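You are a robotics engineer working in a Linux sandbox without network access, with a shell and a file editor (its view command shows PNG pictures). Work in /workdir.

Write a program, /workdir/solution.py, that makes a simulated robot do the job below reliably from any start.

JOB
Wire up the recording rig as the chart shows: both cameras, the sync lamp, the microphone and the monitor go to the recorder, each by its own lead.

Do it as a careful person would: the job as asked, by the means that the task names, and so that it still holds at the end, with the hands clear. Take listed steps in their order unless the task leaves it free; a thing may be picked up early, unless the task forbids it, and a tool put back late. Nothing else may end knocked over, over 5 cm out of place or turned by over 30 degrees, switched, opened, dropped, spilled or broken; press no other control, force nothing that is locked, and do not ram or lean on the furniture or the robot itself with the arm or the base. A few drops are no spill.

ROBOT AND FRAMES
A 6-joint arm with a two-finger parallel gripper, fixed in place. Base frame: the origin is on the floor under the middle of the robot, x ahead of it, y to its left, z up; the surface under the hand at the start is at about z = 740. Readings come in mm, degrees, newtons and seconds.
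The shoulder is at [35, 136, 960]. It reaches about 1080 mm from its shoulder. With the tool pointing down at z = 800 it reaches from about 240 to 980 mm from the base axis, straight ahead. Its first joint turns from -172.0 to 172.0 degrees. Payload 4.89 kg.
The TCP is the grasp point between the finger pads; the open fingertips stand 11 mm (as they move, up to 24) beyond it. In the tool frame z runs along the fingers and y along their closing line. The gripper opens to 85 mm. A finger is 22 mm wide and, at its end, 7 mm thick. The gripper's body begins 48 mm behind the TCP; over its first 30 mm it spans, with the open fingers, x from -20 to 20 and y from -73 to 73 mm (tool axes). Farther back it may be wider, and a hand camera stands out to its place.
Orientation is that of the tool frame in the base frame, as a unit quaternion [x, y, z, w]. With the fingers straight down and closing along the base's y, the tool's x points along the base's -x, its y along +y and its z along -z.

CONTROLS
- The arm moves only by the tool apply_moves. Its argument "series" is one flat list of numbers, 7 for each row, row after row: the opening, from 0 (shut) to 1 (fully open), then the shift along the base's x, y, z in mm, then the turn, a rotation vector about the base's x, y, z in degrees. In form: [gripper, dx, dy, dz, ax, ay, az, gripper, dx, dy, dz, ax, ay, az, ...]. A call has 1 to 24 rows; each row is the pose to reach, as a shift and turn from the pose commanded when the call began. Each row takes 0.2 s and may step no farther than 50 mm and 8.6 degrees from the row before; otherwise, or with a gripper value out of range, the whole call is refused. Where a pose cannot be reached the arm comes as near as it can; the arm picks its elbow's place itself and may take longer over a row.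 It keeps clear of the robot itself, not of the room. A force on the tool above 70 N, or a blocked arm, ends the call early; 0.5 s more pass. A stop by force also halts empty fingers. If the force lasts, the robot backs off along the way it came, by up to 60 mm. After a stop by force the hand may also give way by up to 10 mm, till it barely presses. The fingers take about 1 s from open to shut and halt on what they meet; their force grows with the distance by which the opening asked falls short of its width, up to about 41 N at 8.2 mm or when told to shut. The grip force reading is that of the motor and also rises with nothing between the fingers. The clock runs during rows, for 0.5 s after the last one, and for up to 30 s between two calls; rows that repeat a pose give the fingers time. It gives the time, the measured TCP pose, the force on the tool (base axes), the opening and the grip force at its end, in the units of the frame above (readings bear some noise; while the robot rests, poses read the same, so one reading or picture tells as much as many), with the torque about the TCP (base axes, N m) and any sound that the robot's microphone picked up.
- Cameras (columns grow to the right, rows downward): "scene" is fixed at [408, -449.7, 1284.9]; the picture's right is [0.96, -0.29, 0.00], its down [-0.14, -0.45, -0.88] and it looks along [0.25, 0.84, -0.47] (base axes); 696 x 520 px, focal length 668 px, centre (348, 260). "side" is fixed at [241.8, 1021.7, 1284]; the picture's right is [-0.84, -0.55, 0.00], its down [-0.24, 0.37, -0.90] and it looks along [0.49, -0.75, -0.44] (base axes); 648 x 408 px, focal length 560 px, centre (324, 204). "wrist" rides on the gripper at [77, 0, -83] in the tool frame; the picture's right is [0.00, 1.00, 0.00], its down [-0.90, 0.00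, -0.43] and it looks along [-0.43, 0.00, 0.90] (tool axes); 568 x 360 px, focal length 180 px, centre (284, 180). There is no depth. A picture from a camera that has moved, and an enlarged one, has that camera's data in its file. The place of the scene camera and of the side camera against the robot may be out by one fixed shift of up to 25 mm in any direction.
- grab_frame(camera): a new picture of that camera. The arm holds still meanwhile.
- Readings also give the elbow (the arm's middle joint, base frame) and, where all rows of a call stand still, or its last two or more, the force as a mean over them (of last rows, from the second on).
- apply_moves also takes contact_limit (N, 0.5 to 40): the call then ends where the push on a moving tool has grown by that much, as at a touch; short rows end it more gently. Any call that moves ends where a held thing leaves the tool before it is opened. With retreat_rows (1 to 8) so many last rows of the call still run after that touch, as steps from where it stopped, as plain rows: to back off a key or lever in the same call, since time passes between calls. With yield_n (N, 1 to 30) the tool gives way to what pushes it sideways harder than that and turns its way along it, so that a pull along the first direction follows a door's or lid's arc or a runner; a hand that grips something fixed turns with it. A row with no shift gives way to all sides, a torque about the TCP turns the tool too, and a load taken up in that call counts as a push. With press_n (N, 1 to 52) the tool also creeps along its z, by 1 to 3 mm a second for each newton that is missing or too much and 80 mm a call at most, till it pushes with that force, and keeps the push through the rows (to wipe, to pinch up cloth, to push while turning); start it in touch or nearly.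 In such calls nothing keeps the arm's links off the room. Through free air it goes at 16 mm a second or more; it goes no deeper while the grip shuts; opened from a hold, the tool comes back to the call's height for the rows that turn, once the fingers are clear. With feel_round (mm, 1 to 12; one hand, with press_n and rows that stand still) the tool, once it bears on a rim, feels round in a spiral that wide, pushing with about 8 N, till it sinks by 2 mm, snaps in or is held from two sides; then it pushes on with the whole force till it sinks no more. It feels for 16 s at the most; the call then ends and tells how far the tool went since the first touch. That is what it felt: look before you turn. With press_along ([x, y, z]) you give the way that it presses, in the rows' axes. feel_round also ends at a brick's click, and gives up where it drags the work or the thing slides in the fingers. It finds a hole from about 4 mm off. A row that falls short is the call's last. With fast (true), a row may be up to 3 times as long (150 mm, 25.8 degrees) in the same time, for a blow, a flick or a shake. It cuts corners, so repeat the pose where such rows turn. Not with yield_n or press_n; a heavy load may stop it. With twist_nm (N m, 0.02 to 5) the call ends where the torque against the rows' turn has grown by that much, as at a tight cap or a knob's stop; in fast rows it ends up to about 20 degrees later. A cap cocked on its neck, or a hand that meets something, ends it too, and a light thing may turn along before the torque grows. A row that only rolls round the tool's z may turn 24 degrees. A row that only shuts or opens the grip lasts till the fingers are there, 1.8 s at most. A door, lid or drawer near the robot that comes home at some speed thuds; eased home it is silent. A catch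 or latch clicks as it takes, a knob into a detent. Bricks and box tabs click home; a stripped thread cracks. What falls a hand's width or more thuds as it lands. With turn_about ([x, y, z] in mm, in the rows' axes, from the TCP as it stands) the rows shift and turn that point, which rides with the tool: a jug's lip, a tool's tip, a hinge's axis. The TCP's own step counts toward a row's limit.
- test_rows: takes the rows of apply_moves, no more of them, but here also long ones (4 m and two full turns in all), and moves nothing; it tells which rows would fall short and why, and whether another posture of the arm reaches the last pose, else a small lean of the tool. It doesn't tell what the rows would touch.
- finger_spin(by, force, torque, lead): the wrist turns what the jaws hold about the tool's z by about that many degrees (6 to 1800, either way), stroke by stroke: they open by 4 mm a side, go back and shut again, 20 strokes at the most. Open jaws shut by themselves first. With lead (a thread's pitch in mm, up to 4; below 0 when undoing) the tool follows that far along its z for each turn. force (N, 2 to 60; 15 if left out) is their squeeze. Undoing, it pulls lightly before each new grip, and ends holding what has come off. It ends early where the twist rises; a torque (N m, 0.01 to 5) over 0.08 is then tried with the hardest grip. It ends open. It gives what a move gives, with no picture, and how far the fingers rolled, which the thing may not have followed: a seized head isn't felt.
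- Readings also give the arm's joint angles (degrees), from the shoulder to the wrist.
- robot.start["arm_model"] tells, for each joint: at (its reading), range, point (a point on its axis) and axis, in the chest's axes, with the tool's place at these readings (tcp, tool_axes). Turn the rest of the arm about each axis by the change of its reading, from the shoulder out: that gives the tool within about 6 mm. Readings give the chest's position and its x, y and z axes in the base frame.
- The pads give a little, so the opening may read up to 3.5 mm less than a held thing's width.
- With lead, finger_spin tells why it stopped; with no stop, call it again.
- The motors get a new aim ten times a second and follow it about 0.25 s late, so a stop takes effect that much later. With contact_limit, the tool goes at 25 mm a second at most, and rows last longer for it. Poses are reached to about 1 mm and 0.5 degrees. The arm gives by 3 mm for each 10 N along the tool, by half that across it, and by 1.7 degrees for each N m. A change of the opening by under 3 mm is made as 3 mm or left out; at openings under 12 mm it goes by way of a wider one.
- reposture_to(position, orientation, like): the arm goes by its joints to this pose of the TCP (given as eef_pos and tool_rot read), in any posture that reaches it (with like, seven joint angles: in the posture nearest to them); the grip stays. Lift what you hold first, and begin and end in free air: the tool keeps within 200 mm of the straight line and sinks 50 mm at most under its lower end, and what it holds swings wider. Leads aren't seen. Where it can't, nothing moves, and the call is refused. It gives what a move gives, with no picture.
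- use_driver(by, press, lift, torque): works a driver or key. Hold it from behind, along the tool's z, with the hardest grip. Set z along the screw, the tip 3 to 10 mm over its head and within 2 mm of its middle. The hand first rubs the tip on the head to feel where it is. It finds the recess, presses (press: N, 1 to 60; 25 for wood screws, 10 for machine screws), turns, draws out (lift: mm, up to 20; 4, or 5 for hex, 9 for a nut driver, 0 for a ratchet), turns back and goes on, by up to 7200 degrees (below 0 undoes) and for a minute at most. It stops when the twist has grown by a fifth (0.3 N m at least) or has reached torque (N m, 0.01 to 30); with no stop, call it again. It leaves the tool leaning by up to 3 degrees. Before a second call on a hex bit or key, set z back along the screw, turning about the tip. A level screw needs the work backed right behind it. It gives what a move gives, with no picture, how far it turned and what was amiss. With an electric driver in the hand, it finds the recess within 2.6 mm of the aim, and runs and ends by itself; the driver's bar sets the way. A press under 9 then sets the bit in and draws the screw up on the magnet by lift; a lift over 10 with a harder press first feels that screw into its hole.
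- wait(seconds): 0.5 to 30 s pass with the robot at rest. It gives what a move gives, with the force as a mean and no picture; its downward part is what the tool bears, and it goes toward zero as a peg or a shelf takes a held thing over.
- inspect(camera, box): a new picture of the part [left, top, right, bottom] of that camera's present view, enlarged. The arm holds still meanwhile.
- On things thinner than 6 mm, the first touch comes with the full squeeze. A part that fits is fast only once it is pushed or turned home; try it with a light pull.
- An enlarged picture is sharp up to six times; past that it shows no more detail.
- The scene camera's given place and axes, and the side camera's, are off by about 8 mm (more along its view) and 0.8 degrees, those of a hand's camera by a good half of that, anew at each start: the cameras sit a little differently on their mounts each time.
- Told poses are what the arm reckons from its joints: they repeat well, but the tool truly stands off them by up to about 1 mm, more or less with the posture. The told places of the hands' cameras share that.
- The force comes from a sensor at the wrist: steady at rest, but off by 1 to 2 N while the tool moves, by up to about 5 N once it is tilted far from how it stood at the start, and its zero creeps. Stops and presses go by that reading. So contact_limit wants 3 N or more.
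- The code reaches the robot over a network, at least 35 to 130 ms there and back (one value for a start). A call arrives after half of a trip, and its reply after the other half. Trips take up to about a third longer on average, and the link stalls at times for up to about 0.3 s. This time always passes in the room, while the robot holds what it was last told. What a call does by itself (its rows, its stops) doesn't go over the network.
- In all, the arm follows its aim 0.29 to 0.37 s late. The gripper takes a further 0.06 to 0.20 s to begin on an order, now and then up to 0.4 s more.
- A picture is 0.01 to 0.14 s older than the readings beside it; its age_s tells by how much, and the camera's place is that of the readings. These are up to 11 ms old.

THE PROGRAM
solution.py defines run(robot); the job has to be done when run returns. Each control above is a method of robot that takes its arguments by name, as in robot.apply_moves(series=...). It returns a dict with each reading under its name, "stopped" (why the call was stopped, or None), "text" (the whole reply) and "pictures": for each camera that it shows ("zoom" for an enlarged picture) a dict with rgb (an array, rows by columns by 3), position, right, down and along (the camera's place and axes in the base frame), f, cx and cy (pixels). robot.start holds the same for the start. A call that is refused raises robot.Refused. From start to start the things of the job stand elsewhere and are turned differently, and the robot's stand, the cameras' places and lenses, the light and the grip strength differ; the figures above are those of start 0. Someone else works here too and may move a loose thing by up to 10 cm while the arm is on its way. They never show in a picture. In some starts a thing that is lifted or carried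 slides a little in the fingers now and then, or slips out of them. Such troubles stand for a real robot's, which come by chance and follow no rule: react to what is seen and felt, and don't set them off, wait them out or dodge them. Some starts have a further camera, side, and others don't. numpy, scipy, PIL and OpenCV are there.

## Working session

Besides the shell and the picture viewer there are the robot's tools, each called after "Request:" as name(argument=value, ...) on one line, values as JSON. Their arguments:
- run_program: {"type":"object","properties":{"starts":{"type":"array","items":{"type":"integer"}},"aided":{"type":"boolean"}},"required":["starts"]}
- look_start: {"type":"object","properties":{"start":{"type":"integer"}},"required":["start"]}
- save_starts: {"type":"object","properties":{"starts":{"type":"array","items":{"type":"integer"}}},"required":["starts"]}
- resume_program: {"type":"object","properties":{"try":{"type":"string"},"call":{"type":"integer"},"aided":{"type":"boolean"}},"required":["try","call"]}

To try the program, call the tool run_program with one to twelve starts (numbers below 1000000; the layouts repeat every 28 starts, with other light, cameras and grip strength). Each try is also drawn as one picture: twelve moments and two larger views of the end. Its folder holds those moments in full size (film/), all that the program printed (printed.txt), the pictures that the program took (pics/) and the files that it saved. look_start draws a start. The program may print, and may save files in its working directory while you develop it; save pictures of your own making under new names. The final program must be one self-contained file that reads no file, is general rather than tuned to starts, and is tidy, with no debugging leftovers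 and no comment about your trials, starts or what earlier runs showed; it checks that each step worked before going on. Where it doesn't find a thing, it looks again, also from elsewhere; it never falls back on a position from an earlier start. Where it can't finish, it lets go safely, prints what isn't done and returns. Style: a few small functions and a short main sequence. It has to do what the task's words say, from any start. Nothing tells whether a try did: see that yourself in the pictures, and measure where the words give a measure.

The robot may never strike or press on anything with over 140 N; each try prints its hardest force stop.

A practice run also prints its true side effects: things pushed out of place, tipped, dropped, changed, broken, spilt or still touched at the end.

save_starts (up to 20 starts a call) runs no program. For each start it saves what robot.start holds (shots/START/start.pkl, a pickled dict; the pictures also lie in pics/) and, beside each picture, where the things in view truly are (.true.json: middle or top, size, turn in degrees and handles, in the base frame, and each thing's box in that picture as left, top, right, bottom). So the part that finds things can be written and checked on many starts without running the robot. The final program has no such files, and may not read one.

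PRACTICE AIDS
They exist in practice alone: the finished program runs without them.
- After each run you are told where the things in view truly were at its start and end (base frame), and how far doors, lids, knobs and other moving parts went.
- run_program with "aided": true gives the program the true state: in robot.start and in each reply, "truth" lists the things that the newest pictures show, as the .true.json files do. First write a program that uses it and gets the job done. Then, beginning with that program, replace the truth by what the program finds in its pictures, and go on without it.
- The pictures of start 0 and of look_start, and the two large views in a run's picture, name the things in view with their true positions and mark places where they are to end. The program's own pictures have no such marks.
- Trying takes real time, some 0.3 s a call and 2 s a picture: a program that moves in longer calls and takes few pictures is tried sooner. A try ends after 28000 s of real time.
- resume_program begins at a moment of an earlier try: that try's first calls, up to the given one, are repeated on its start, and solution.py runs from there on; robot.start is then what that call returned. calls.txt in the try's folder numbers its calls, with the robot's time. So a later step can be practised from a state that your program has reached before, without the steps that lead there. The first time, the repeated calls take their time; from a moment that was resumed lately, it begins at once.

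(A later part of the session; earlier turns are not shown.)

```bash
cd /workdir && wc -l src/*.py && cat mk.sh && cat src/1_head.py src/2_hand.py
```

```text
   87 src/1_head.py
  138 src/2_hand.py
  142 src/3_rig.py
  190 src/4_see.py
  358 src/5_do.py
   36 src/dev_tools.py
   40 src/exp1.py
   27 src/exp2.py
   11 src/exp3.py
    1 src/exp4.py
   35 src/exp5.py
    4 src/none.py
 1069 total
cd /workdir; cat src/[1-9]_*.py > lib.py; cat lib.py src/dev_tools.py src/$1.py > solution.py; python3 -c "import solution"
"""Wires up the recording rig: finds the sockets, then plugs in the five leads one after another."""
from collections import Counter, namedtuple

import cv2
import numpy as np
from scipy.optimize import least_squares
from scipy.spatial.transform import Rotation as Rot

# The chart: each lead's colour, its kind of plug, its device and its socket on the recorder.
Lead = namedtuple('Lead', 'colour kind device socket')
CHART = [Lead('blue', 'usb', 'white camera', 'CAM 1'), Lead('orange', 'barrel', 'sync lamp', 'SYNC'),
         Lead('red', 'jack', 'microphone', 'MIC'), Lead('white', 'hdmi', 'monitor', 'SCREEN'),
         Lead('yellow', 'usb', 'black camera', 'CAM 2')]

# The hardware, in mm. A plug's frame lies at its shoulder, with x along its nose and z up.
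Kind = namedtuple('Kind', 'width nose hole')
KINDS = {'usb': Kind(16, 13, (13.6, 9.6)), 'hdmi': Kind(20, 9, (15.6, 6.1)),
         'barrel': Kind(13, 10, (7.1,)), 'jack': Kind(13, 14, (5.1,))}
BODY, THICK, RELIEF, PLATE, SOCKET_HEIGHT = 28.0, 13.0, 10.0, (27.2, 21.2), 42.0
HANG = 552.0  # how far a lead reaches down from the hand that holds one of its plugs
RECORDER = {'CAM 1': (115, 'usb'), 'SYNC': (69, 'barrel'), 'MIC': (23, 'jack'), 'PHONES': (-23, 'jack'),
            'SCREEN': (-69, 'hdmi'), 'CAM 2': (-115, 'usb')}
DEVICES = {'white camera': (385, 'usb'), 'sync lamp': (290, 'barrel'), 'microphone': (200, 'jack'),
           'monitor': (-245, 'hdmi'), 'black camera': (-385, 'usb')}
SOCKETS = {**RECORDER, **DEVICES}
# What stands on the table, as blocks: middle and half width along the row, front, back, height.
BLOCKS = [(0, 420, 0, -120, 72), (385, 35, 0, -80, 150), (290, 35, 0, -80, 125), (200, 25, 0, -80, 200),
          (-245, 90, -35, -120, 230), (-385, 35, 0, -80, 150), (0, 270, -140, -370, 340)]
# The hand and wrist, as boxes in the tool frame: middle and half size.
HAND_BOXES = [((0, 0, 5), (10, 21, 18)), ((0, 0, -32), (18, 48, 14)), ((0, 0, -65), (16, 66, 13)),
              ((-8, 0, -95), (47, 38, 20)), ((82, 0, -93), (13, 13, 13)), ((0, 0, -160), (42, 42, 45)),
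              ((0, 0, -250), (65, 65, 50))]
CAMERA, CAMERA_LOOK = np.array([77.0, 0.0, -83.0]), np.array([-0.43, 0.0, 0.903])
TABLE, FINGERTIP, TRAVEL_HEIGHT = 740.0, 24.3, 240.0
UP = np.array([0.0, 0.0, 1.0])
SHOULDER = np.array([60.0, 0.0, 960.0])
# Beyond the right end of the row, leads wait in lanes while they are in the way.
ROW_END, LANES = -425, (-500, -540, -462)
# Shares of a move, row by row, that leave a hanging lead at rest: it swings once in seven rows.
SWINGLESS = np.cumsum(np.convolve(np.ones(7), np.ones(14))) / 98
# Grasps of a plug, the most usual first: the tool's lean, and how far behind the plug's shoulder the fingers begin.
GRASPS = [(30, 6), (35, 6), (26, 6), (40, 6), (44, 6), (48, 6), (48, 11), (20, 6), (12, 6), (4, 6)]
TURNS = 12

# Colours as (log r/g, log b/g), once the table's green is balanced.
TABLE_GREEN = np.array([115.0, 155.0, 125.0])
HUES = {'table': (-0.30, -0.215), 'white': (0.0, -0.05), 'blue': (-0.45, 0.55), 'orange': (0.58, -0.8),
        'red': (1.0, -0.14), 'yellow': (0.05, -0.84)}

Pose = namedtuple('Pose', 'place turn')


class Failed(Exception):
    """A step did not work."""


def level(heading):
    return np.array([np.cos(np.radians(heading)), np.sin(np.radians(heading)), 0.0])


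def facing(heading, roll=0.0, pitch=0.0):
    return Rot.from_euler('ZYX', [heading, pitch, roll], degrees=True)


def heading_of(vector):
    return np.degrees(np.arctan2(vector[1], vector[0]))


def attitude(heading, lean, roll=0.0):
    """The tool pointing down, with its fingertips leaning forward along the heading."""
    return Rot.from_euler('ZXY', [heading, roll, 180 - lean], degrees=True)


def join(a, b):
    return Pose(a.place + a.turn.apply(b.place), a.turn * b.turn)


def inverse(a):
    return Pose(-a.turn.inv().apply(a.place), a.turn.inv())


def grid(middle, right, up, width, height, step):
    a = np.arange(-round(width / 2 / step), round(width / 2 / step) + 1) * step
    b = np.arange(-round(height / 2 / step), round(height / 2 / step) + 1) * step
    return middle + a[None, :, None] * right - b[:, None, None] * up


class View:
    """A picture of the wrist camera; mount corrects the camera's told place and axes."""

    def __init__(self, picture, mount):
        self.rgb = np.asarray(picture['rgb'])
        self.f, self.centre = picture['f'], np.array([picture['cx'], picture['cy']])
        axes = np.column_stack([picture['right'], picture['down'], picture['along']])
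        self.told = Pose(np.array(picture['position'], float), Rot.from_matrix(axes))
        self.correct(mount)

    def correct(self, mount):
        self.place, turn = join(self.told, Pose(mount[:3], Rot.from_rotvec(mount[3:6], degrees=True)))
        self.axes = turn.as_matrix()
        return self

    def pixel(self, points):
        d = (np.asarray(points) - self.place) @ self.axes
        return self.centre + self.f * d[..., :2] / np.maximum(d[..., 2:], 1e-3)

    def ray(self, pixel):
        return self.axes @ np.append((pixel - self.centre) / self.f, 1)

    def sample(self, image, points):
        return read_pixels(image, self.pixel(points))


def read_pixels(image, pixels):
    uv = np.clip(pixels - 0.5, -1e4, 1e4).astype(np.float32)
    return cv2.remap(image, uv[..., 0], uv[..., 1], cv2.INTER_LINEAR)


def wrist(pose):
    """The arm at this pose: the middle of its wrist, the direction of the link before that, and its first joint."""
    fingers = pose.turn.apply(UP)
    middle = pose.place - 242 * fingers
    swing = heading_of(middle - SHOULDER) - np.degrees(np.arcsin(134 / max(np.hypot(*(middle - SHOULDER)[:2]), 134)))
    link = np.cross(fingers, level(swing + 90))
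    return middle, link / np.linalg.norm(link), swing


def stretch(pose):
    """How many mm of reach the arm has left at this pose."""
    middle, link, swing = wrist(pose)
    return 817 - np.linalg.norm(middle - 100 * link - 134 * level(swing + 90) - SHOULDER)


def reachable(pose, spare=5.0):
    x, y, _ = wrist(pose)[1] @ pose.turn.as_matrix()
    return spare < stretch(pose) < 640 and abs(heading_of([-x, y])) < 170


def within_reach(place, turn):
    """This pose, drawn towards the robot by as much as need be."""
    poses = [Pose(place - pull * level(heading_of(place)), turn) for pull in range(0, 400, 10)]
    return next((pose for pose in poses if stretch(pose) > 20), poses[-1])


def angles(pose):
    """Heading, lean and roll of the tool, the heading within the wrist's range."""
    heading, roll, pitch = pose.turn.as_euler('ZXY', degrees=True)
    swing = wrist(pose)[2]
    return np.array([(heading - swing + 180) % 360 - 180 + swing, 180 - pitch % 360, roll])


def way(start, goal, shares):
    """Poses at these shares of the way."""
    shift, spin = goal.place - start.place, angles(goal) - angles(start)
    return [Pose(start.place + share * shift, attitude(*angles(start) + share * spin)) for share in shares]


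class Hand:
    def __init__(self, robot):
        self.robot, self.reply = robot, robot.start
        self.opening, self.mount = 85.0, np.zeros(6)
        self.first_pose, self.first_view = self.pose, View(robot.start['pictures']['wrist'], self.mount)

    @property
    def pose(self):
        return Pose(np.array(self.reply['eef_pos'], float), Rot.from_quat(self.reply['tool_rot']))

    @property
    def force(self):
        return np.array(self.reply.get('mean force') or self.reply['force'], float)

    def send(self, rows, **options):
        series = [float(v) for row in rows for v in (self.opening / 85, *row)]
        self.reply = self.robot.apply_moves(series=series, **options)
        return not self.reply['stopped'] and 'out of reach' not in self.reply['text']

    def move(self, place, turn=None, step=45.0, gently=False, **options):
        """Goes to a pose, gently so as not to swing a hanging lead; False where something stopped the hand."""
        shares = [0]
        while shares[-1] < 0.999:
            start = self.pose
            goal = Pose(np.array(place, float), start.turn if turn is None else turn)
            n = int(max(np.linalg.norm(goal.place - start.place) / step, np.linalg.norm(angles(goal) - angles(start)) / 7)) + 1
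            shares = SWINGLESS * min(14 / n, 1) if gently else np.arange(1, min(n, 22) + 1) / n
            rows = [(*pose.place - start.place, *(pose.turn * start.turn.inv()).as_rotvec(degrees=True))
                    for pose in way(start, goal, shares)]
            if not self.send(rows + 2 * rows[-1:], **options):
                return False
        return True

    def go(self, *goal, **options):
        if not self.move(*goal, **options):
            log('  STOP', ps(Pose(goal[0], goal[-1] if len(goal) > 1 else self.pose.turn)), self.reply['text'].replace('\n', ' | ')[:700])
            raise Failed('the hand was stopped on its way')

    def settle(self, pose):
        for _ in range(4):
            self.go(*pose, step=15)
            if np.linalg.norm(self.pose.place - pose.place) < 0.3:
                break

    def nudge(self, shift, step=1.0):
        n = min(int(np.linalg.norm(shift) / step) + 1, 22)
        return self.send([(*shift * min(k, n) / n, 0, 0, 0) for k in range(1, n + 3)])

    def grip(self, opening):
        self.opening = opening
        self.send([(0,) * 6] * 3)
        return self.reply['grip_width']

    def look(self, target, zoom):
        """An enlarged picture of the target."""
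        back = join(self.first_pose, inverse(self.pose))
        size = np.array(self.first_view.rgb.shape[1::-1])
        half = size / zoom / 2
        middle = np.clip(self.first_view.pixel(back.place + back.turn.apply(target)), half + 0.01, size - half - 0.01)
        box = [float(v) for v in (*(middle - half), *(middle + half))]
        return View(self.robot.inspect(camera='wrist', box=box)['pictures']['zoom'], self.mount)


def aimed_at(target, turn, distance):
    """The pose from which the camera has the target in the middle of its picture."""
    return Pose(target - turn.apply(CAMERA + distance * CAMERA_LOOK), turn)
```

```bash
cd /workdir && cat src/3_rig.py
```

```text
def hand_points(pose):
    """Points that fill the hand and the wrist."""
    cube = np.stack(np.meshgrid(*[np.linspace(-1, 1, 7)] * 3), -1).reshape(-1, 3)
    boxes = np.vstack([centre + cube * half for centre, half in HAND_BOXES])
    middle, link, _ = wrist(pose)
    housing = middle - 100 * link + 55 * cube / np.maximum(np.linalg.norm(cube, axis=1, keepdims=True), 1)
    return np.vstack([pose.place + pose.turn.apply(boxes), housing])


class Rig:
    """The row of devices. Its frame runs out from their faces, to the left along them, and up from the table."""

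    def __init__(self, middle, heading):
        self.heading, self.origin = heading, np.append(middle[:2], TABLE)
        self.axes = np.array([level(heading + 180), level(heading + 90), UP])
        self.sockets = {name: self.point(0, left, SOCKET_HEIGHT) for name, (left, _) in SOCKETS.items()}
        self.filled = set()

    def point(self, out, left, height):
        return self.origin + np.array([out, left, height]) @ self.axes

    def local(self, points):
        return (points - self.origin) @ self.axes.T

    def open_ends(self, lead):
        return [name for name in (lead.device, lead.socket) if name not in self.filled]

    def room_for(self, pose, margin=2.5):
        """Whether the hand, at this pose, is clear of the devices, the chart and the plugs that are in."""
        out, left, height = self.local(hand_points(pose)).T
        plugs = [(SOCKETS[name][0], 10, 55, 0, 50) for name in self.filled]
        return not any(np.any((abs(left - middle) < half + margin) & (back < out) & (out < front + margin)
                              & (height < top + margin)) for middle, half, front, back, top in BLOCKS + plugs)


def travel(hand, rig, place, turn):
    """Takes the empty hand to a pose, over everything on the table."""
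    for height in TABLE + np.arange(220, 480, 50):
        start, goal = (within_reach(np.append(pose.place[:2], max(pose.place[2], height)), pose.turn)
                       for pose in (hand.pose, Pose(place, turn)))
        if all(rig.room_for(pose, 20) for pose in way(start, goal, np.linspace(0.1, 0.9, 12))):
            break
    if hand.pose.place[2] < height - 5:
        hand.move(*start)
    if not hand.move(*goal):
        log('  REPOSTURE', ps(goal), hand.reply['text'].replace('\n', ' | ')[:700])
        hand.reply = hand.robot.reposture_to(position=goal.place.tolist(), orientation=turn.as_quat().tolist(),
                                             like=hand.robot.start['joint angles'])
    if np.linalg.norm(goal.place - place) > 1:
        hand.go(place, turn)


def plate_picture(kind, width, height, step):
    a, _, b = np.abs(grid(np.zeros(3), level(0), UP, width, height, step)).transpose(2, 0, 1)
    hole = KINDS[kind].hole
    outside = np.hypot(a, b) - hole[0] / 2 if len(hole) == 1 else np.maximum(a - hole[0] / 2, b - hole[1] / 2)
    inside = np.minimum(PLATE[0] / 2 - a, PLATE[1] / 2 - b)
    return np.clip(np.minimum(outside, inside) / step + 0.5, 0, 1).astype(np.float32)


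def match_recorder(view):
    """The best match of the recorder's six socket plates: its score, their middle and the rig's heading."""
    grey = cv2.GaussianBlur(np.log(view.rgb.mean(2).astype(np.float32) + 20), (0, 0), 0.8)
    model = np.hstack([plate_picture(kind, 44, 32, 2) for _, kind in RECORDER.values()])
    best = (-1, None, None)
    for heading in np.arange(-12, 12.1, 1.5):
        right = level(heading - 90)
        for distance in np.arange(120, 640, 4):
            middle = np.append(view.place[:2], TABLE + SOCKET_HEIGHT) + distance * level(heading)
            strip = view.sample(grey, grid(middle, right, UP, 900, 32, 2))
            fit = cv2.matchTemplate(strip, model, cv2.TM_CCOEFF_NORMED)[0]
            if fit.max() > best[0]:
                best = (fit.max(), middle + right * (2 * fit.argmax() + model.shape[1] - 451), heading)
    return best


def match_hole(view, guess, heading, kind, reach, step=0.2):
    """The pixel of a socket's hole, within reach of the guess, or None."""
    right = level(heading - 90)
    patch = view.sample(view.rgb.mean(2).astype(np.float32), grid(guess, right, UP, 25 + 2 * reach, 19 + 2 * reach, step))
    fit = cv2.matchTemplate(patch, plate_picture(kind, 25, 19, step), cv2.TM_CCOEFF_NORMED)
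    i, j = np.unravel_index(fit.argmax(), fit.shape)
    if fit[i, j] < 0.7 or not (0 < i < fit.shape[0] - 1 and 0 < j < fit.shape[1] - 1):
        return None
    return view.pixel(guess + step * ((j - (fit.shape[1] - 1) / 2) * right - (i - (fit.shape[0] - 1) / 2) * UP))


def calibrate(hand, middle, heading):
    """Fits the camera's mount and the recorder's pose to views of its sockets from all sides."""
    views = []
    for swing, lean, roll, distance in [(0, 20, 0, 330), (-30, 20, 0, 220), (0, 20, 20, 220), (0, 5, 0, 220),
                                        (0, 20, -20, 220), (30, 20, 0, 220), (0, 40, 0, 220)]:
        hand.go(*aimed_at(middle, attitude(heading + swing, lean, roll), distance))
        views.append(hand.look(middle, 2))

    def socket(x, name):
        return x[6:9] + level(x[9] + 90) * RECORDER[name][0]

    def misfit(x):
        return np.append([view.correct(x).pixel(socket(x, name)) - pixel for view, name, pixel in seen], x[:3] / 30)

    x = np.r_[np.zeros(6), middle, heading]
    for reach in (9, 2, 2):
        seen = [(view, name, match_hole(view.correct(x), socket(x, name), x[9], kind, reach))
                for view in views for name, (_, kind) in RECORDER.items()]
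        seen = [hole for hole in seen if hole[2] is not None]
        if len(seen) < 12:
            raise Failed("the recorder's sockets are not seen clearly")
        x = least_squares(misfit, x, loss='soft_l1').x
    hand.mount = x[:6]
    return Rig(x[6:9], x[9])


def find_rig(hand):
    for station in [(450, 330, 1020), (400, 480, 1020), (400, 180, 1020), (500, 330, 1060)]:
        try:
            hand.go(station, attitude(0, 25))
            score, middle, heading = match_recorder(hand.look(np.add(station, (270, 0, -240)), 2))
            if score > 0.5:
                return calibrate(hand, middle, heading)
        except Failed:
            continue
    raise Failed('the recorder was not found')


def measure_socket(hand, rig, name):
    """Looks at a socket from two sides and puts it where the lines of sight cross."""
    guess, sights = rig.sockets[name], []
    inward = -np.sign(SOCKETS[name][0])
    for lean, aside, distance in [(30, 0, 190), (30, 70, 190), (40, 35, 230), (20, 110, 230), (30, 160, 260)]:
        place, turn = aimed_at(guess + aside * inward * rig.axes[1], attitude(rig.heading, lean), distance)
        if reachable(Pose(place, turn)) and hand.move(place, turn):
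            view = hand.look(guess, 6)
            pixel = match_hole(view, guess, rig.heading, SOCKETS[name][1], 7)
            if pixel is not None:
                sights.append((view.place, view.ray(pixel)))
        if len(sights) == 2:
            across = [np.eye(3) - np.outer(ray, ray) / (ray @ ray) for _, ray in sights]
            return np.linalg.solve(sum(across), sum(a @ place for a, (place, _) in zip(across, sights)))
    raise Failed(f'the socket {name} was not found')
```

```bash
cd /workdir && cat src/4_see.py
```

```text
def colours(view):
    """Each pixel's hue, and its red, green and blue against the table's green."""
    rgb = cv2.GaussianBlur(view.rgb.astype(np.float32), (0, 0), 0.7) + 2
    r, g, b = rgb.transpose(2, 0, 1)
    green = (g > 1.12 * r) & (g > 1.03 * b) & (g > 70)
    rgb *= TABLE_GREEN / (np.median(rgb[green], axis=0) if green.sum() > 2000 else TABLE_GREEN)
    hue = np.log(rgb[..., ::2] / rgb[..., 1:2])
    return hue / np.maximum(np.linalg.norm(hue, axis=2, keepdims=True), 1), rgb / TABLE_GREEN[1]


def masks(view):
    """For the table and for each lead's colour, the pixels that show it."""
    hue, rgb = colours(view)
    nearest = np.argmin([np.linalg.norm(hue - h, axis=2) for h in HUES.values()], axis=0)
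    found = {name: ((nearest == k) & (rgb.min(2) > 0.8 if name == 'white' else rgb.max(2) > 0.25)).astype(np.float32)
             for k, name in enumerate(HUES)}
    found['yellow'] *= 1 - cv2.dilate(found['orange'], np.ones((3, 3)))  # orange fades into green by way of yellow
    return found


def overhead(rig, camera, lean):
    """A pose within reach that has the camera at this place, or as near it as may be."""
    turn = attitude(rig.heading, lean)
    return within_reach(camera - turn.apply(CAMERA), turn)


class Survey:
    """A map of the table in front of the rig, a cell to the mm."""

    def __init__(self, hand, rig):
        self.rig, self.cells = rig, grid(rig.point(30, 0, 5), rig.axes[1], -rig.axes[0], 1240, 740, 1)
        self.outs, self.lefts, _ = rig.local(self.cells).transpose(2, 0, 1)
        maps, front = {name: np.zeros(self.outs.shape, bool) for name in HUES}, self.outs > 5
        stations = [(-160, -500, ~front & (self.lefts < ROW_END)), (160, -370, front & (self.lefts < -190)),
                    (160, -20, front & (abs(self.lefts + 20) <= 170)), (160, 310, front & (self.lefts > 150))]
        hand.opening = 85
        for out, left, part in stations[::-1 if rig.local(hand.pose.place)[1] > -100 else 1]:
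            travel(hand, rig, *overhead(rig, rig.point(max(out + 30, 0), left, 400), -5))
            view = hand.look(rig.point(out, left, 0), 1.8)
            for name, mask in masks(view).items():
                maps[name] |= part & (view.sample(mask, self.cells) > 0.5)
        green = cv2.morphologyEx(maps['table'].astype(np.uint8), cv2.MORPH_OPEN, np.ones((15, 15)))
        self.top = cv2.fillConvexPoly(np.zeros_like(green), cv2.convexHull(cv2.findNonZero(green)), 1) > 0
        self.maps = {name: mask & self.top for name, mask in maps.items()}

    def shape(self, lead):
        return cv2.morphologyEx(self.maps[lead.colour].astype(np.uint8), cv2.MORPH_OPEN, np.ones((2, 2)))

    def hidden(self, lower, upper):
        """How many square mm of one lead fill gaps in another."""
        lines = (cv2.line(np.zeros((21, 21), np.uint8), (10 - x, 10 - y), (10 + x, 10 + y), 1)
                 for x, y, _ in (np.round(10 * level(heading)).astype(int).tolist() for heading in range(0, 180, 15)))
        own = self.shape(lower)
        return int(np.sum(np.max([cv2.morphologyEx(own, cv2.MORPH_CLOSE, line) for line in lines], 0) & self.shape(upper)))

    def covers(self, upper, lower):
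        return self.hidden(lower, upper) > 1.3 * self.hidden(upper, lower) + 5

    def in_way(self, other, lead):
        """Whether the other lead lies where this one's loop will come to lie."""
        right, left = sorted(SOCKETS[name][0] for name in (lead.device, lead.socket))
        return self.shape(other)[(right - 25 < self.lefts) & (self.lefts < left + 25)].sum() > 200

    def distances(self, place):
        return np.linalg.norm(self.cells[..., :2] - place[:2], axis=2)

    def from_anchor(self, lead):
        """Each cell's distance from the end of the lead that is plugged in, if one is."""
        ends = [self.distances(self.rig.sockets[name]) for name in (lead.device, lead.socket) if name in self.rig.filled]
        return ends[0] if ends else np.full(self.top.shape, 300.0)

    def plugs(self, lead):
        """Where plugs of this lead seem to lie, the clearest first."""
        mask = (self.maps[lead.colour] & (self.from_anchor(lead) > 50)).astype(np.float32)
        offsets = self.cells[:71, :71] - self.cells[35, 35]
        half, nose = KINDS[lead.kind].width / 2, KINDS[lead.kind].nose
        scores = []
        for heading in range(0, 360, 8):
            x, y = offsets @ level(heading), abs(offsets @ level(heading + 90))
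            body, tail = (abs(x) < 13) & (y < half - 1), (abs(x + 22) < 7) & (y < 2)
            around = ((abs(x) < 14) & (abs(y - half - 5) < 2) | (abs(x + 22) < 4) & (abs(y - 8) < 2.5)
                      | (abs(x - 19 - nose) < 3) & (y < 6))
            kernel = body / body.sum() + 0.3 * tail / tail.sum() - around / around.sum()
            scores.append(cv2.filter2D(mask, -1, kernel.astype(np.float32), borderType=cv2.BORDER_CONSTANT))
        best, headings, found = np.max(scores, 0), 8 * np.argmax(scores, 0), []
        while best.max() > 0.7 and len(found) < 3:
            i, j = np.unravel_index(best.argmax(), best.shape)
            place = self.cells[i, j] + BODY / 2 * level(headings[i, j])
            found.append(Pose(np.append(place[:2], TABLE + THICK / 2), facing(headings[i, j])))
            for back in (0, 15, 30):
                best[self.distances(self.cells[i, j] - back * level(headings[i, j])) < 16] = 0
        return found

    def free_spot(self, lead, near):
        """A place on the table, within the lead's reach, with room for the fingers round a plug."""
        others = np.max([self.shape(other) for other in CHART if other != lead], 0)
        clear, edge = (cv2.distanceTransform(np.pad(mask[1:-1, 1:-1], 1).astype(np.uint8), cv2.DIST_L2, 3)
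                       for mask in (others == 0, self.top))
        score = (np.minimum(clear, 50) - 0.15 * self.distances(near) - np.maximum(150 - self.outs, 0)
                 - np.maximum(110 - edge, 0) - np.maximum(self.from_anchor(lead) - 350, 0))
        return self.cells.reshape(-1, 3)[score.argmax()] * [1, 1, 0] + TABLE * UP

    def handles(self, lead, cost):
        """Places where the lead's cord lies free for the fingers, with its heading there, by rising cost."""
        own = self.maps[lead.colour]
        offsets = self.cells[:45, :45] - self.cells[22, 22]
        own_near, table_near = np.pad(own, 22), np.pad(self.maps['table'], 22)
        spots = np.argwhere(own)[::5]
        for i, j in sorted(spots, key=lambda spot: cost[tuple(spot)]):
            cord = offsets[own_near[i:i + 45, j:j + 45] & (np.linalg.norm(offsets, axis=2) < 12)]
            if len(cord) > 50:
                middle, heading = cord.mean(0), heading_of(np.linalg.eigh(np.cov(cord.T))[1][:, -1])
                x, y = abs((offsets - middle) @ level(heading)), abs((offsets - middle) @ level(heading + 90))
                if table_near[i:i + 45, j:j + 45][(x < 12) & (y > 4.5) & (y < 16)].mean() > 0.97:
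                    yield self.cells[i, j] + middle, heading


def plug_parts(kind):
    """Points whose hulls are the plug's body and its strain relief."""
    ring = np.array([level(a)[[2, 0, 1]] for a in range(0, 360, 10)])
    back = -level(0)
    relief = np.vstack([BODY * back + 4 * ring, (BODY + RELIEF) * back + 2.6 * ring])
    if len(KINDS[kind].hole) == 1:
        return np.vstack([THICK / 2 * ring, (BODY - 1.2) * back + THICK / 2 * ring, BODY * back + 5.3 * ring]), relief
    signs = np.stack(np.meshgrid(*[(-1, 1)] * 3), -1).reshape(-1, 1, 3)
    rounding = np.array([(1, 0, 0), (0, 1, 0), (0, 0, 1), (.7, .7, 0), (.7, 0, .7), (0, .7, .7), (.58, .58, .58)])
    corners = signs * (np.array([BODY, KINDS[kind].width, THICK]) / 2 - 1.5 + 1.5 * rounding)
    return corners.reshape(-1, 3) + BODY / 2 * back, relief


def outline(view, part, pose):
    """Points on the silhouette of a part, in the plug's frame, and their outward normals in the picture."""
    pixels = view.pixel(pose.place + pose.turn.apply(part))
    hull = cv2.convexHull(pixels.astype(np.float32), returnPoints=False).ravel()
    hull = np.append(hull, hull[0])
    sides = np.diff(pixels[hull], axis=0)
    lengths = np.linalg.norm(sides, axis=1)
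    at = np.interp(np.arange(0, lengths.sum(), 4), np.append(0, lengths.cumsum()), np.arange(len(hull)))
    k, share = at.astype(int), at[:, None] % 1
    return part[hull[k]] * (1 - share) + part[hull[k + 1]] * share, sides[k] @ [[0, -1], [1, 0]] / lengths[k, None]


def likeness(view, colour):
    """How much each pixel looks like a lead of this colour; for white, its brightness counts too."""
    hue, rgb = colours(view)
    own, bright = np.linalg.norm(hue - HUES[colour], axis=2), rgb.max(2)
    other = np.min([np.linalg.norm(hue - h, axis=2) for name, h in HUES.items() if name != colour], axis=0)
    like = np.clip((other / (other + own) - 0.25) / 0.45, 0, 1)
    if colour == 'white':
        return (0.7 * like * np.clip((bright - 0.3) / 0.35, 0, 1) + np.log(1 + 2 * bright)).astype(np.float32)
    return (like * np.clip((bright - 0.08) / 0.15, 0, 1)).astype(np.float32)


def edges(view, image, lead, pose, reach):
    """Seeks the plug's edge across its expected outline: model points, normals, pixels found, and their strength."""
    points, normals = map(np.vstack, zip(*[outline(view, part, pose) for part in plug_parts(lead.kind)]))
    if lead.colour == 'white':
        beside_nose = (points[:, 0] < -2) | (abs(points[:, 1]) > 7.5)
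        points, normals = points[beside_nose], normals[beside_nose]
    scale = view.f / np.linalg.norm(pose.place - view.place)
    steps = np.arange(-round(reach * scale) - 5, round(reach * scale) + 6)
    pixels = view.pixel(pose.place + pose.turn.apply(points))
    profile = read_pixels(image, pixels[:, None] + steps[:, None] * normals[:, None])
    fall = cv2.filter2D(profile, -1, np.array([[.1, .2, .3, .4, 0, -.4, -.3, -.2, -.1]]))[:, 4:-4]
    nearest = (fall * np.exp(-0.5 * (steps[4:-4] / steps[-5]) ** 2)).argmax(1)
    return points, normals, pixels + steps[4:-4][nearest, None] * normals, np.clip(fall.max(1) / 0.4, 0, 1) ** 2


def fit_plug(views, lead, guess, doubt):
    """Fits the plug's outline to the views. doubt: by how many mm and degrees the guess may be off, in its own axes.

    Gives the pose, and the share of the outline that was found in the worst view."""
    images = [likeness(view, lead.colour) for view in views]

    def moved(x):
        x = x * doubt
        return join(guess, Pose(x[:3], Rot.from_rotvec(x[3:], degrees=True)))

    def gaps(x):
        place, turn = moved(x)
        return [np.sum((view.pixel(place + turn.apply(points)) - pixels) * normals, 1) * strength
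                for view, (points, normals, pixels, strength) in zip(views, found)]

    x = np.zeros(6)
    for reach in (6, 5, 3, 2, 1, 1):
        found = [edges(view, image, lead, moved(x), reach) for view, image in zip(views, images)]
        x = least_squares(lambda x: np.concatenate([*gaps(x), 8 * x]), x, loss='soft_l1', f_scale=reach).x
    return moved(x), min(np.mean((f[3] > 0.4) & (abs(gap) < 2.5)) for f, gap in zip(found, gaps(x)))
```

```bash
cd /workdir && cat src/5_do.py; cat src/none.py src/dev_tools.py
```

```text
def along(pose, distance):
    return pose.place + pose.turn.apply([distance, 0, 0])


def flat(pose):
    return Pose(pose.place, facing(heading_of(pose.turn.apply(level(0)))))


def grasp_of(lean, back):
    """The tool in the frame of a plug: the fingers this far behind its shoulder, their tips just above its underside."""
    s, c = np.sin(np.radians(lean)), np.cos(np.radians(lean))
    return Pose(np.array([-8 * c - 21.3 * s - back, 0, 21.3 * c + 8 * s + 4 - THICK / 2]), attitude(0, lean))


def seated(rig, name, skew=0.0):
    """The pose of a plug that is home in this socket, turned by skew about the tip of its nose."""
    turn = facing(rig.heading + skew)
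    return Pose(rig.sockets[name] + 11 * level(rig.heading) - turn.apply([11, 0, 0]), turn)


def least_skew(rig, name, grasp):
    """By how many degrees a plug has to be held askew for the arm to reach this socket."""
    return next((skew for skew in range(11) if reachable(join(seated(rig, name, skew), grasp), 5 - skew / 2)), 11)


def choose_grasp(rig, plug, name=None):
    """A grasp with reach and room at the plug and, if a socket is named, with as straight a way in as any."""
    grasps = [grasp_of(lean, back) for lean, back in GRASPS]
    if name:
        grasps = [g for g in grasps if rig.room_for(join(seated(rig, name), g))]
        grasps.sort(key=lambda g: -min(stretch(join(seated(rig, name), g)), 20))
        grasps = [g for g in grasps if least_skew(rig, name, g) <= least_skew(rig, name, grasps[0])]
    return next((g for g in grasps if reachable(join(plug, g)) and rig.room_for(join(plug, g))), None)


def look_at_plug(hand, rig, lead, guess):
    """Measures a plug from above. Gives the view and the plug's pose, which is None where no plug lies flat."""
    middle = along(guess, -BODY / 2)
    travel(hand, rig, *overhead(rig, middle + 310 * UP + 85 * rig.axes[0], 0))
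    view = hand.look(middle, 6)
    ways = [guess, Pose(along(guess, -BODY), guess.turn * facing(180))]
    plug, share = max((fit_plug([view], lead, pose, [20, 20, 0, 0, 0, 40]) for pose in ways), key=lambda fit: fit[1])
    log('  look', round(share, 2), rs(rig, plug))
    return view, plug if share > 0.6 else None


def pick_up(hand, rig, lead, above, plug, grasp):
    """Closes the fingers on a plug that lies on the table. Gives its pose in the tool's frame."""
    width = KINDS[lead.kind].width
    hand.opening = width + 9
    tool = join(plug, grasp)
    travel(hand, rig, tool.place + 35 * UP, tool.turn)
    near = hand.look(along(plug, -BODY / 2), 5)
    plug, _ = fit_plug([above, near], lead, plug, [10, 10, 2, 6, 3, 20])
    plug, share = fit_plug([near], lead, plug, [1, 3, 0, 0, 0, 1])
    log('  refit', round(share, 2), rs(rig, plug))
    if share < 0.4 or plug.turn.apply(UP)[2] < 0.8:
        raise Failed('the plug does not lie where and as it seemed to')
    tool = join(flat(plug), grasp)
    hand.settle(Pose(tool.place + 18 * UP, tool.turn))
    hand.move(*tool, contact_limit=5)
    short = hand.pose.place[2] - tool.place[2]
    if short > 3.5:
        log('  STOP', ps(tool), hand.reply['text'].replace('\n', ' | ')[:700])
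        raise Failed('something lies under the fingers')
    gripped = hand.grip(0)
    log('  grip', round(short, 1), gripped, hand.reply['grasp_force'])
    if abs(gripped - width) > 1.2:
        raise Failed('the fingers did not close on the plug alone')
    return Pose(join(inverse(hand.pose), plug).place * [1, 0, 1], grasp.turn.inv())


def drape(hand, rig, spot, heading, drop):
    """Lifts the held lead until its end, so far down, hangs free, and trails it from the spot along the heading.

    The end leaves the table and meets it again slowly, so that it does not swing."""
    here, ahead = hand.pose.place, level(rig.heading + heading)
    raised = attitude(rig.heading + heading, max(angles(hand.pose)[1], 20) + 20)
    top = within_reach(rig.point(170, rig.local(here)[1], drop + 60), raised).place
    hand.go(here + 15 * UP, contact_limit=6)
    hand.go(*within_reach(here + 100 * UP + 20 * rig.axes[0], hand.pose.turn), contact_limit=8)
    hand.go(top - min(135, drop / 2) * UP, raised, contact_limit=12)
    hand.go(top - 50 * UP, step=2.5, contact_limit=8)
    peek(hand, rig, 'hang')
    touch = spot + drop / 12 * ahead + drop * UP
    for place in (top, touch + 60 * UP, touch + 12 * UP):
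        hand.go(*within_reach(place, raised), gently=True)
    peek(hand, rig, 'hang')
    for forward, up, step in [(0, -8, 1), (50, -20, 8), (150, -110, 20)]:
        hand.go(*within_reach(touch + forward * ahead + up * UP, raised), step=step)
    log('  draped at', rig.local(spot))


def lay_down(hand, spot):
    """Lets go of whatever the fingers hold, on the table at this spot if its cord reaches that far."""
    here, turn = hand.pose
    if hand.opening == 0 and hand.reply['grip_width'] > 1 and here[2] > TABLE + 40:
        hand.move(*within_reach(np.append(spot[:2], TABLE + 70), turn), **guarded(hand))
        hand.move(hand.pose.place - (hand_points(hand.pose)[:, 2].min() - TABLE - 3) * UP, contact_limit=4)
    hand.grip(min(hand.reply['grip_width'] + 10, 85))
    hand.move(*within_reach(hand.pose.place + 50 * UP, hand.pose.turn))


def guarded(hand):
    """Low down, the hand goes slowly and stops at a touch or a tug."""
    return {} if hand.pose.place[2] > TABLE + 250 else {'contact_limit': 6}


def see_held(hand, lead, held):
    """Measures how the plug sits in the fingers now."""
    guess = join(hand.pose, held)
    plug, share = fit_plug([hand.look(along(guess, -BODY / 2), 4.5)], lead, guess, [1.5, 1, 1.5, 1, 6, 1])
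    log('  held', round(share, 2), ps(join(inverse(guess), plug)), hand.reply['grip_width'])
    if share < 0.3 or abs(hand.reply['grip_width'] - KINDS[lead.kind].width) > 1.5:
        raise Failed('the plug is not in the fingers')
    return join(inverse(hand.pose), plug)


def push(hand, ahead, home, nose, limit):
    """Pushes on in short steps, giving way to the sides, until the plug snaps in, bears on the plate or sticks.

    Then eases off, and tells whether it snapped in, and how far from home it stands."""
    hand.nudge(0 * ahead)
    zero, aside = hand.force, np.zeros(3)
    trace = []  # dev
    for _ in range(30):
        moved = hand.nudge(1.5 * ahead + np.clip(aside / 8, -0.6, 0.6))
        gap, force = (home - hand.pose.place) @ ahead, (zero - hand.force) @ ahead
        snapped, aside = 'snap' in hand.reply['text'], hand.force - zero + force * ahead
        if force > 2: trace.append('%.1f:%.0f(%.0f)%s' % (gap, force, np.linalg.norm(aside), 'S' * snapped))  # dev
        if snapped or not moved or gap < -5 or force > (limit if gap < (nose + 3) / 2 else 11):
            break
    log('  push', ' '.join(trace), '' if moved else 'SHORT')
    hand.nudge(-force / 2.8 * ahead + np.clip(aside / 8, -1, 1))
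    return snapped, gap


def feel(hand, ahead, home):
    """Feels round for the hole with the plug's nose. Tells the same as push."""
    zero = hand.force
    hand.send([(0,) * 6] * 3, press_n=17, press_along=ahead.tolist(), feel_round=4)
    snapped, gap = 'snap' in hand.reply['text'], (home - hand.pose.place) @ ahead
    log('  feel', snapped, round(gap, 1), hand.force - zero, hand.reply['text'][:400].replace('\n', ' | '))
    hand.nudge((hand.force - zero) @ ahead / 2.8 * ahead)
    return snapped, gap


def let_go(hand, rig, lead):
    hand.grip(KINDS[lead.kind].width + 10)
    hand.go(hand.pose.place + 25 * UP + 15 * rig.axes[0])


def grip_behind(hand, rig, name, gap):
    """Closes the fingers behind the body of a plug that stands off from its socket by gap."""
    place, turn = grasp_of(40, BODY + 2 + gap)
    tools = [join(Pose(rig.sockets[name], facing(rig.heading, roll)), Pose(place - 5 * UP, turn)) for roll in range(0, 40, 4)]
    tool = next((tool for tool in tools if reachable(tool, 15 + gap)), tools[-1])
    hand.opening = 20
    travel(hand, rig, tool.place + 30 * UP, tool.turn)
    hand.go(*tool, contact_limit=5)
    hand.grip(0)


def push_home(hand, rig, lead, name, gap):
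    """Presses a plug that stands off right in. Tells whether it snapped in."""
    grip_behind(hand, rig, name, gap + 2)
    snapped, _ = push(hand, -rig.axes[0], hand.pose.place - (gap + 6) * rig.axes[0], 99, 30)
    let_go(hand, rig, lead)
    return snapped


def unplug(hand, rig, survey, lead):
    """Draws out the end of the lead that is in, and lays it down, to begin with this lead afresh."""
    name, = {lead.device, lead.socket} & rig.filled
    grip_behind(hand, rig, name, 0)
    hand.nudge(30 * rig.axes[0], 1.5)
    rig.filled.remove(name)
    log('  unplugged', name, hand.reply['grip_width'], 'pop' in hand.reply['text'])
    lay_down(hand, survey.free_spot(lead, hand.pose.place))


def plug_in(hand, rig, lead, held, name):
    """Brings the held plug to its socket and pushes it home."""
    ahead, nose = -rig.axes[0], KINDS[lead.kind].nose
    skew = least_skew(rig, name, inverse(held))
    tool = join(seated(rig, name, skew), inverse(held))
    hand.go(*within_reach(tool.place - 110 * ahead + 60 * UP, tool.turn), **guarded(hand))
    hand.go(*within_reach(tool.place - 45 * ahead + 30 * UP, tool.turn), contact_limit=6)
    for _ in range(3):
        hand.go(tool.place - (nose + 20) * ahead, tool.turn, contact_limit=8)
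        held = see_held(hand, lead, held)
        tool = join(seated(rig, name, skew), inverse(held))
        hand.settle(Pose(tool.place - (nose + 3) * ahead, tool.turn))
        snapped, gap = push(hand, ahead, tool.place, nose, 23 if skew < 3 else 16)
        if not snapped and gap > (nose + 3) / 2:
            snapped, gap = feel(hand, ahead, tool.place)
        if snapped or gap < (nose + 3) / 2:
            let_go(hand, rig, lead)
            rig.filled.add(name)
            if not snapped:
                check(hand, rig, lead, name)
            return
        hand.nudge(-10 * ahead, 3)
    raise Failed(f'the plug does not enter {name}')


def see_gap(hand, rig, lead, name):
    """By how many mm the plug in this socket stands off from home; None where there is none."""
    home, hand.opening = seated(rig, name), 85
    for out, aside in [(90, 0), (170, -60), (60, 60)]:
        travel(hand, rig, *overhead(rig, home.place + [out, aside, 290] @ rig.axes, 0))
        view = hand.look(along(home, -BODY / 2), 5.5)
        fits = [fit_plug([view], lead, Pose(along(home, -gap), home.turn), [20, 1.5, 0, 0, 0, 3]) for gap in (0, 7)]
        plug, share = max(fits, key=lambda fit: fit[1])
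        off = join(inverse(home), plug).place
        log('  seen', name, round(share, 2), off)
        if share > 0.4 and abs(off[1]) < 4:
            return -off[0]
    return None


def check(hand, rig, lead, name):
    """Checks by sight that the plug is home, and presses it in if it stands off. Tells whether it is home."""
    gap = see_gap(hand, rig, lead, name)
    if gap is not None and gap > 2.5:
        gap = 0 if push_home(hand, rig, lead, name, gap) else see_gap(hand, rig, lead, name)
    (rig.filled.discard if gap is None else rig.filled.add)(name)
    return gap is not None and gap <= 2.5


def take_plug(hand, rig, survey, lead, name, tried):
    """Grips a loose plug of the lead, in a way that suits the socket if it can.

    Gives the plug's pose in the tool's frame and whether the grasp suits, or None and False."""
    guesses = [guess for guess in survey.plugs(lead) if all(np.linalg.norm(guess.place - place) > 10 for place in tried)]
    for socket in [name, None][:len(rig.open_ends(lead))]:
        for guess in (guess for guess in guesses if choose_grasp(rig, guess, socket)):
            above, plug = look_at_plug(hand, rig, lead, guess)
            grasp = plug and choose_grasp(rig, plug, socket)
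            if grasp:
                tried.append(guess.place)
                held = pick_up(hand, rig, lead, above, plug, grasp)
                tried.pop()
                return held, socket is not None
    return None, False


def shift_by_cord(hand, rig, survey, lead):
    """Takes a loose lead by its cord, as near behind a plug as may be, and lays that end out in the open."""
    behind = [survey.distances(along(plug, -90)) for plug in survey.plugs(lead)[:2]]
    for spot, heading in survey.handles(lead, np.min(behind, 0) if behind else survey.outs):
        tools = [Pose(np.append(spot[:2], TABLE + FINGERTIP), attitude(h, 0)) for h in (heading, heading + 180)]
        tools = [tool for tool in tools if reachable(tool) and rig.room_for(tool)]
        if tools:
            break
    else:
        raise Failed(f'the {lead.colour} lead is not to be got at')
    tool = min(tools, key=lambda tool: abs(angles(tool)[0]))
    log('  cord at', rig.local(spot), round(heading))
    hand.opening = 16
    travel(hand, rig, tool.place + 20 * UP, tool.turn)
    hand.move(tool.place - 2 * UP, tool.turn, contact_limit=4)
    hand.nudge(0.5 * UP)
    if not 1 < hand.grip(0) < 9:
        raise Failed('the cord is not in the fingers')
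    spot = survey.free_spot(lead, spot)
    heading = -90 * np.sign(rig.local(spot)[1])
    drape(hand, rig, spot, heading, 150)
    lay_down(hand, spot + 160 * level(rig.heading + heading))


def choose(rig, survey, leads, parked):
    """The lead to take next, and whether it has to be parked rather than wired.

    Only a lead with none on top of it is lifted, and none is wired over one that is still loose."""
    for lead in leads:
        if len(rig.open_ends(lead)) == 1:
            return lead, False
    lying = [lead for lead in leads if lead not in parked]
    free = [lead for lead in lying if not any(survey.covers(other, lead) for other in lying if other != lead)] or lying
    log('  free', [lead.colour for lead in free], {a.colour[0] + '/' + b.colour[0]: survey.hidden(b, a) for a in lying for b in lying if a != b and survey.hidden(b, a)})
    for lead in free[::-1] + [lead for lead in parked if lead in leads][-1:]:
        if not any(survey.in_way(other, lead) for other in lying if other != lead):
            return lead, False
    return min(free, key=lambda lead: ('red', 'blue', 'orange', 'white', 'yellow').index(lead.colour)), True


def put_aside(hand, rig, lane):
    """Lays the held lead out along a lane, bowed away from the table's edge."""
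    usual = attitude(rig.heading + 8, angles(hand.pose)[1])
    drape(hand, rig, rig.point(265, -500, 0), 15, HANG)
    hand.go(*within_reach(rig.point(-60, ROW_END - 20, 290), usual), step=30)
    lay_down(hand, rig.point(-260, lane, 0))


def advance(hand, rig, survey, lead, park, parked, tried):
    """Plugs in one end of the lead, or parks it, or lays it out so that a plug can be taken."""
    ends = rig.open_ends(lead)
    name = max(ends, key=SOCKETS.get)
    held, suits = take_plug(hand, rig, survey, lead, None if park else name, tried)
    if lead in parked:
        parked.remove(lead)
    if len(ends) == 1 and held:
        hand.go(hand.pose.place + 40 * UP + 10 * rig.axes[0], contact_limit=6)
        plug_in(hand, rig, lead, held, name)
    elif len(ends) == 1:
        unplug(hand, rig, survey, lead)
    elif suits:
        drape(hand, rig, survey.free_spot(lead, rig.point(190, SOCKETS[name][0] - 290, 0)), 90, HANG)
        plug_in(hand, rig, lead, held, name)
    elif held:
        put_aside(hand, rig, LANES[len(parked) % len(LANES)])
        parked.append(lead)
    else:
        shift_by_cord(hand, rig, survey, lead)


def wire(hand, rig, turns):
    """Works on until every lead is in at both ends, or has been tried often enough."""
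    parked, tried = [], []
    while leads := [lead for lead in CHART if rig.open_ends(lead) and turns[lead] < TURNS]:
        survey = Survey(hand, rig)
        lead, park = choose(rig, survey, leads, parked)
        turns[lead] += 1
        log(lead.colour, 'PARK' * park, rig.open_ends(lead), 't', hand.reply['t'], dump(survey))
        try:
            advance(hand, rig, survey, lead, park, parked, tried)
        except Failed as trouble:
            log('  FAILED', trouble, hand.reply['stopped'], rig.local(hand.pose.place))
            lay_down(hand, survey.free_spot(lead, hand.pose.place))
            for name in (lead.device, lead.socket):
                check(hand, rig, lead, name)


def check_all(hand, rig):
    """Looks at every socket. Gives those that don't hold their plug."""
    ends = sorted(((lead, name) for lead in CHART for name in (lead.device, lead.socket)), key=lambda end: -SOCKETS[end[1]][0])
    return [name for lead, name in ends if not check(hand, rig, lead, name)]


def run(robot):
    robot = Timed(robot)  # dev
    hand, turns, loose = Hand(robot), Counter(), 'all'
    try:
        rig = find_rig(hand)
        for name in sorted(DEVICES, key=DEVICES.get):
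            rig.sockets[name] = measure_socket(hand, rig, name)
        log('rig', rig.origin, round(rig.heading, 1), 'slack', round(stretch(join(seated(rig, 'white camera'), grasp_of(48, 6)))))
        for _ in range(3):
            wire(hand, rig, turns)
            loose = check_all(hand, rig)
            if not loose:
                break
        travel(hand, rig, rig.point(300, -100, 330), attitude(0, 10))
    except (Failed, robot.Refused) as trouble:
        print('stopped:', trouble)
    print('not done:', loose)
    robot.report()  # dev
main_run = run
def run(robot):
    try: main_run(robot)
    except Done: pass
import pickle
np.set_printoptions(suppress=True, linewidth=200, precision=1)
LOG = open('log.txt', 'w')
def log(*a): print(*a, file=LOG, flush=True)
SH = {'blue': 12.5, 'yellow': 12.5, 'orange': 14, 'red': 12, 'white': 14.5}
def true_plugs(things, colour):
    return [Pose(np.array(t['centre']) + level(t['yaw'] + 90) * SH[colour] + 0.5 * UP, facing(t['yaw'] + 90)) for t in things if t['name'] == colour + ' plug']
def ps(p): return '%s %s' % (p.place.round(1), p.turn.as_euler('ZYX', degrees=True).round(1))
COL = {'table': (110, 150, 110), 'white': (255, 255, 255), 'blue': (255, 80, 0), 'orange': (0, 140, 255), 'red': (0, 0, 220), 'yellow': (0, 240, 240)}
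NS = [0]
def dump(s):
    im = np.zeros((*s.top.shape, 3), np.uint8)
    for n, m in s.maps.items(): im[m] = COL[n]
    im[~s.top] //= 3
    cv2.imwrite('map%02d.png' % NS[0], im[:, ::-1]); NS[0] += 1; return 'map%02d' % (NS[0] - 1)
import time
def rs(rig, p): return '%s %s' % (rig.local(p.place).round(1), p.turn.as_euler('ZYX', degrees=True).round(0))
def dev_offset(name): return OFFSETS.get(name, np.zeros(3))
OFFSETS = {}
def peek(hand, rig, what):
    if 'truth' not in hand.robot.start: return
    r = hand.robot.grab_frame(camera='scene')
    log('  peek', what, 'tcp', rig.local(hand.pose.place), [(t['name'], (rig.local(np.array(t['centre'])) - rig.local(hand.pose.place)).round(), t['tilt'], t['yaw']) for t in r['truth'] if 'plug' in t['name'] and t['centre'][2] > 790])
LIMIT = 2400
class Done(Exception): pass
class Timed:
    def __init__(s, robot): s.r, s.T, s.t0, s.c0 = robot, {}, time.time(), time.process_time()
    def __getattr__(s, k):
        v = getattr(s.r, k)
        if k in ('start', 'Refused'): return v
        def f(**a):
            if time.time() - s.t0 > LIMIT: log('TIME LIMIT'); raise Done
            t = time.time(); r = v(**a); e = s.T.setdefault(k, [0, 0]); e[0] += 1; e[1] += time.time() - t
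            return r
        return f
    def report(s): log('TIME real', round(time.time() - s.t0), 'cpu', round(time.process_time() - s.c0), {k: (n, round(t)) for k, (n, t) in s.T.items()})
```

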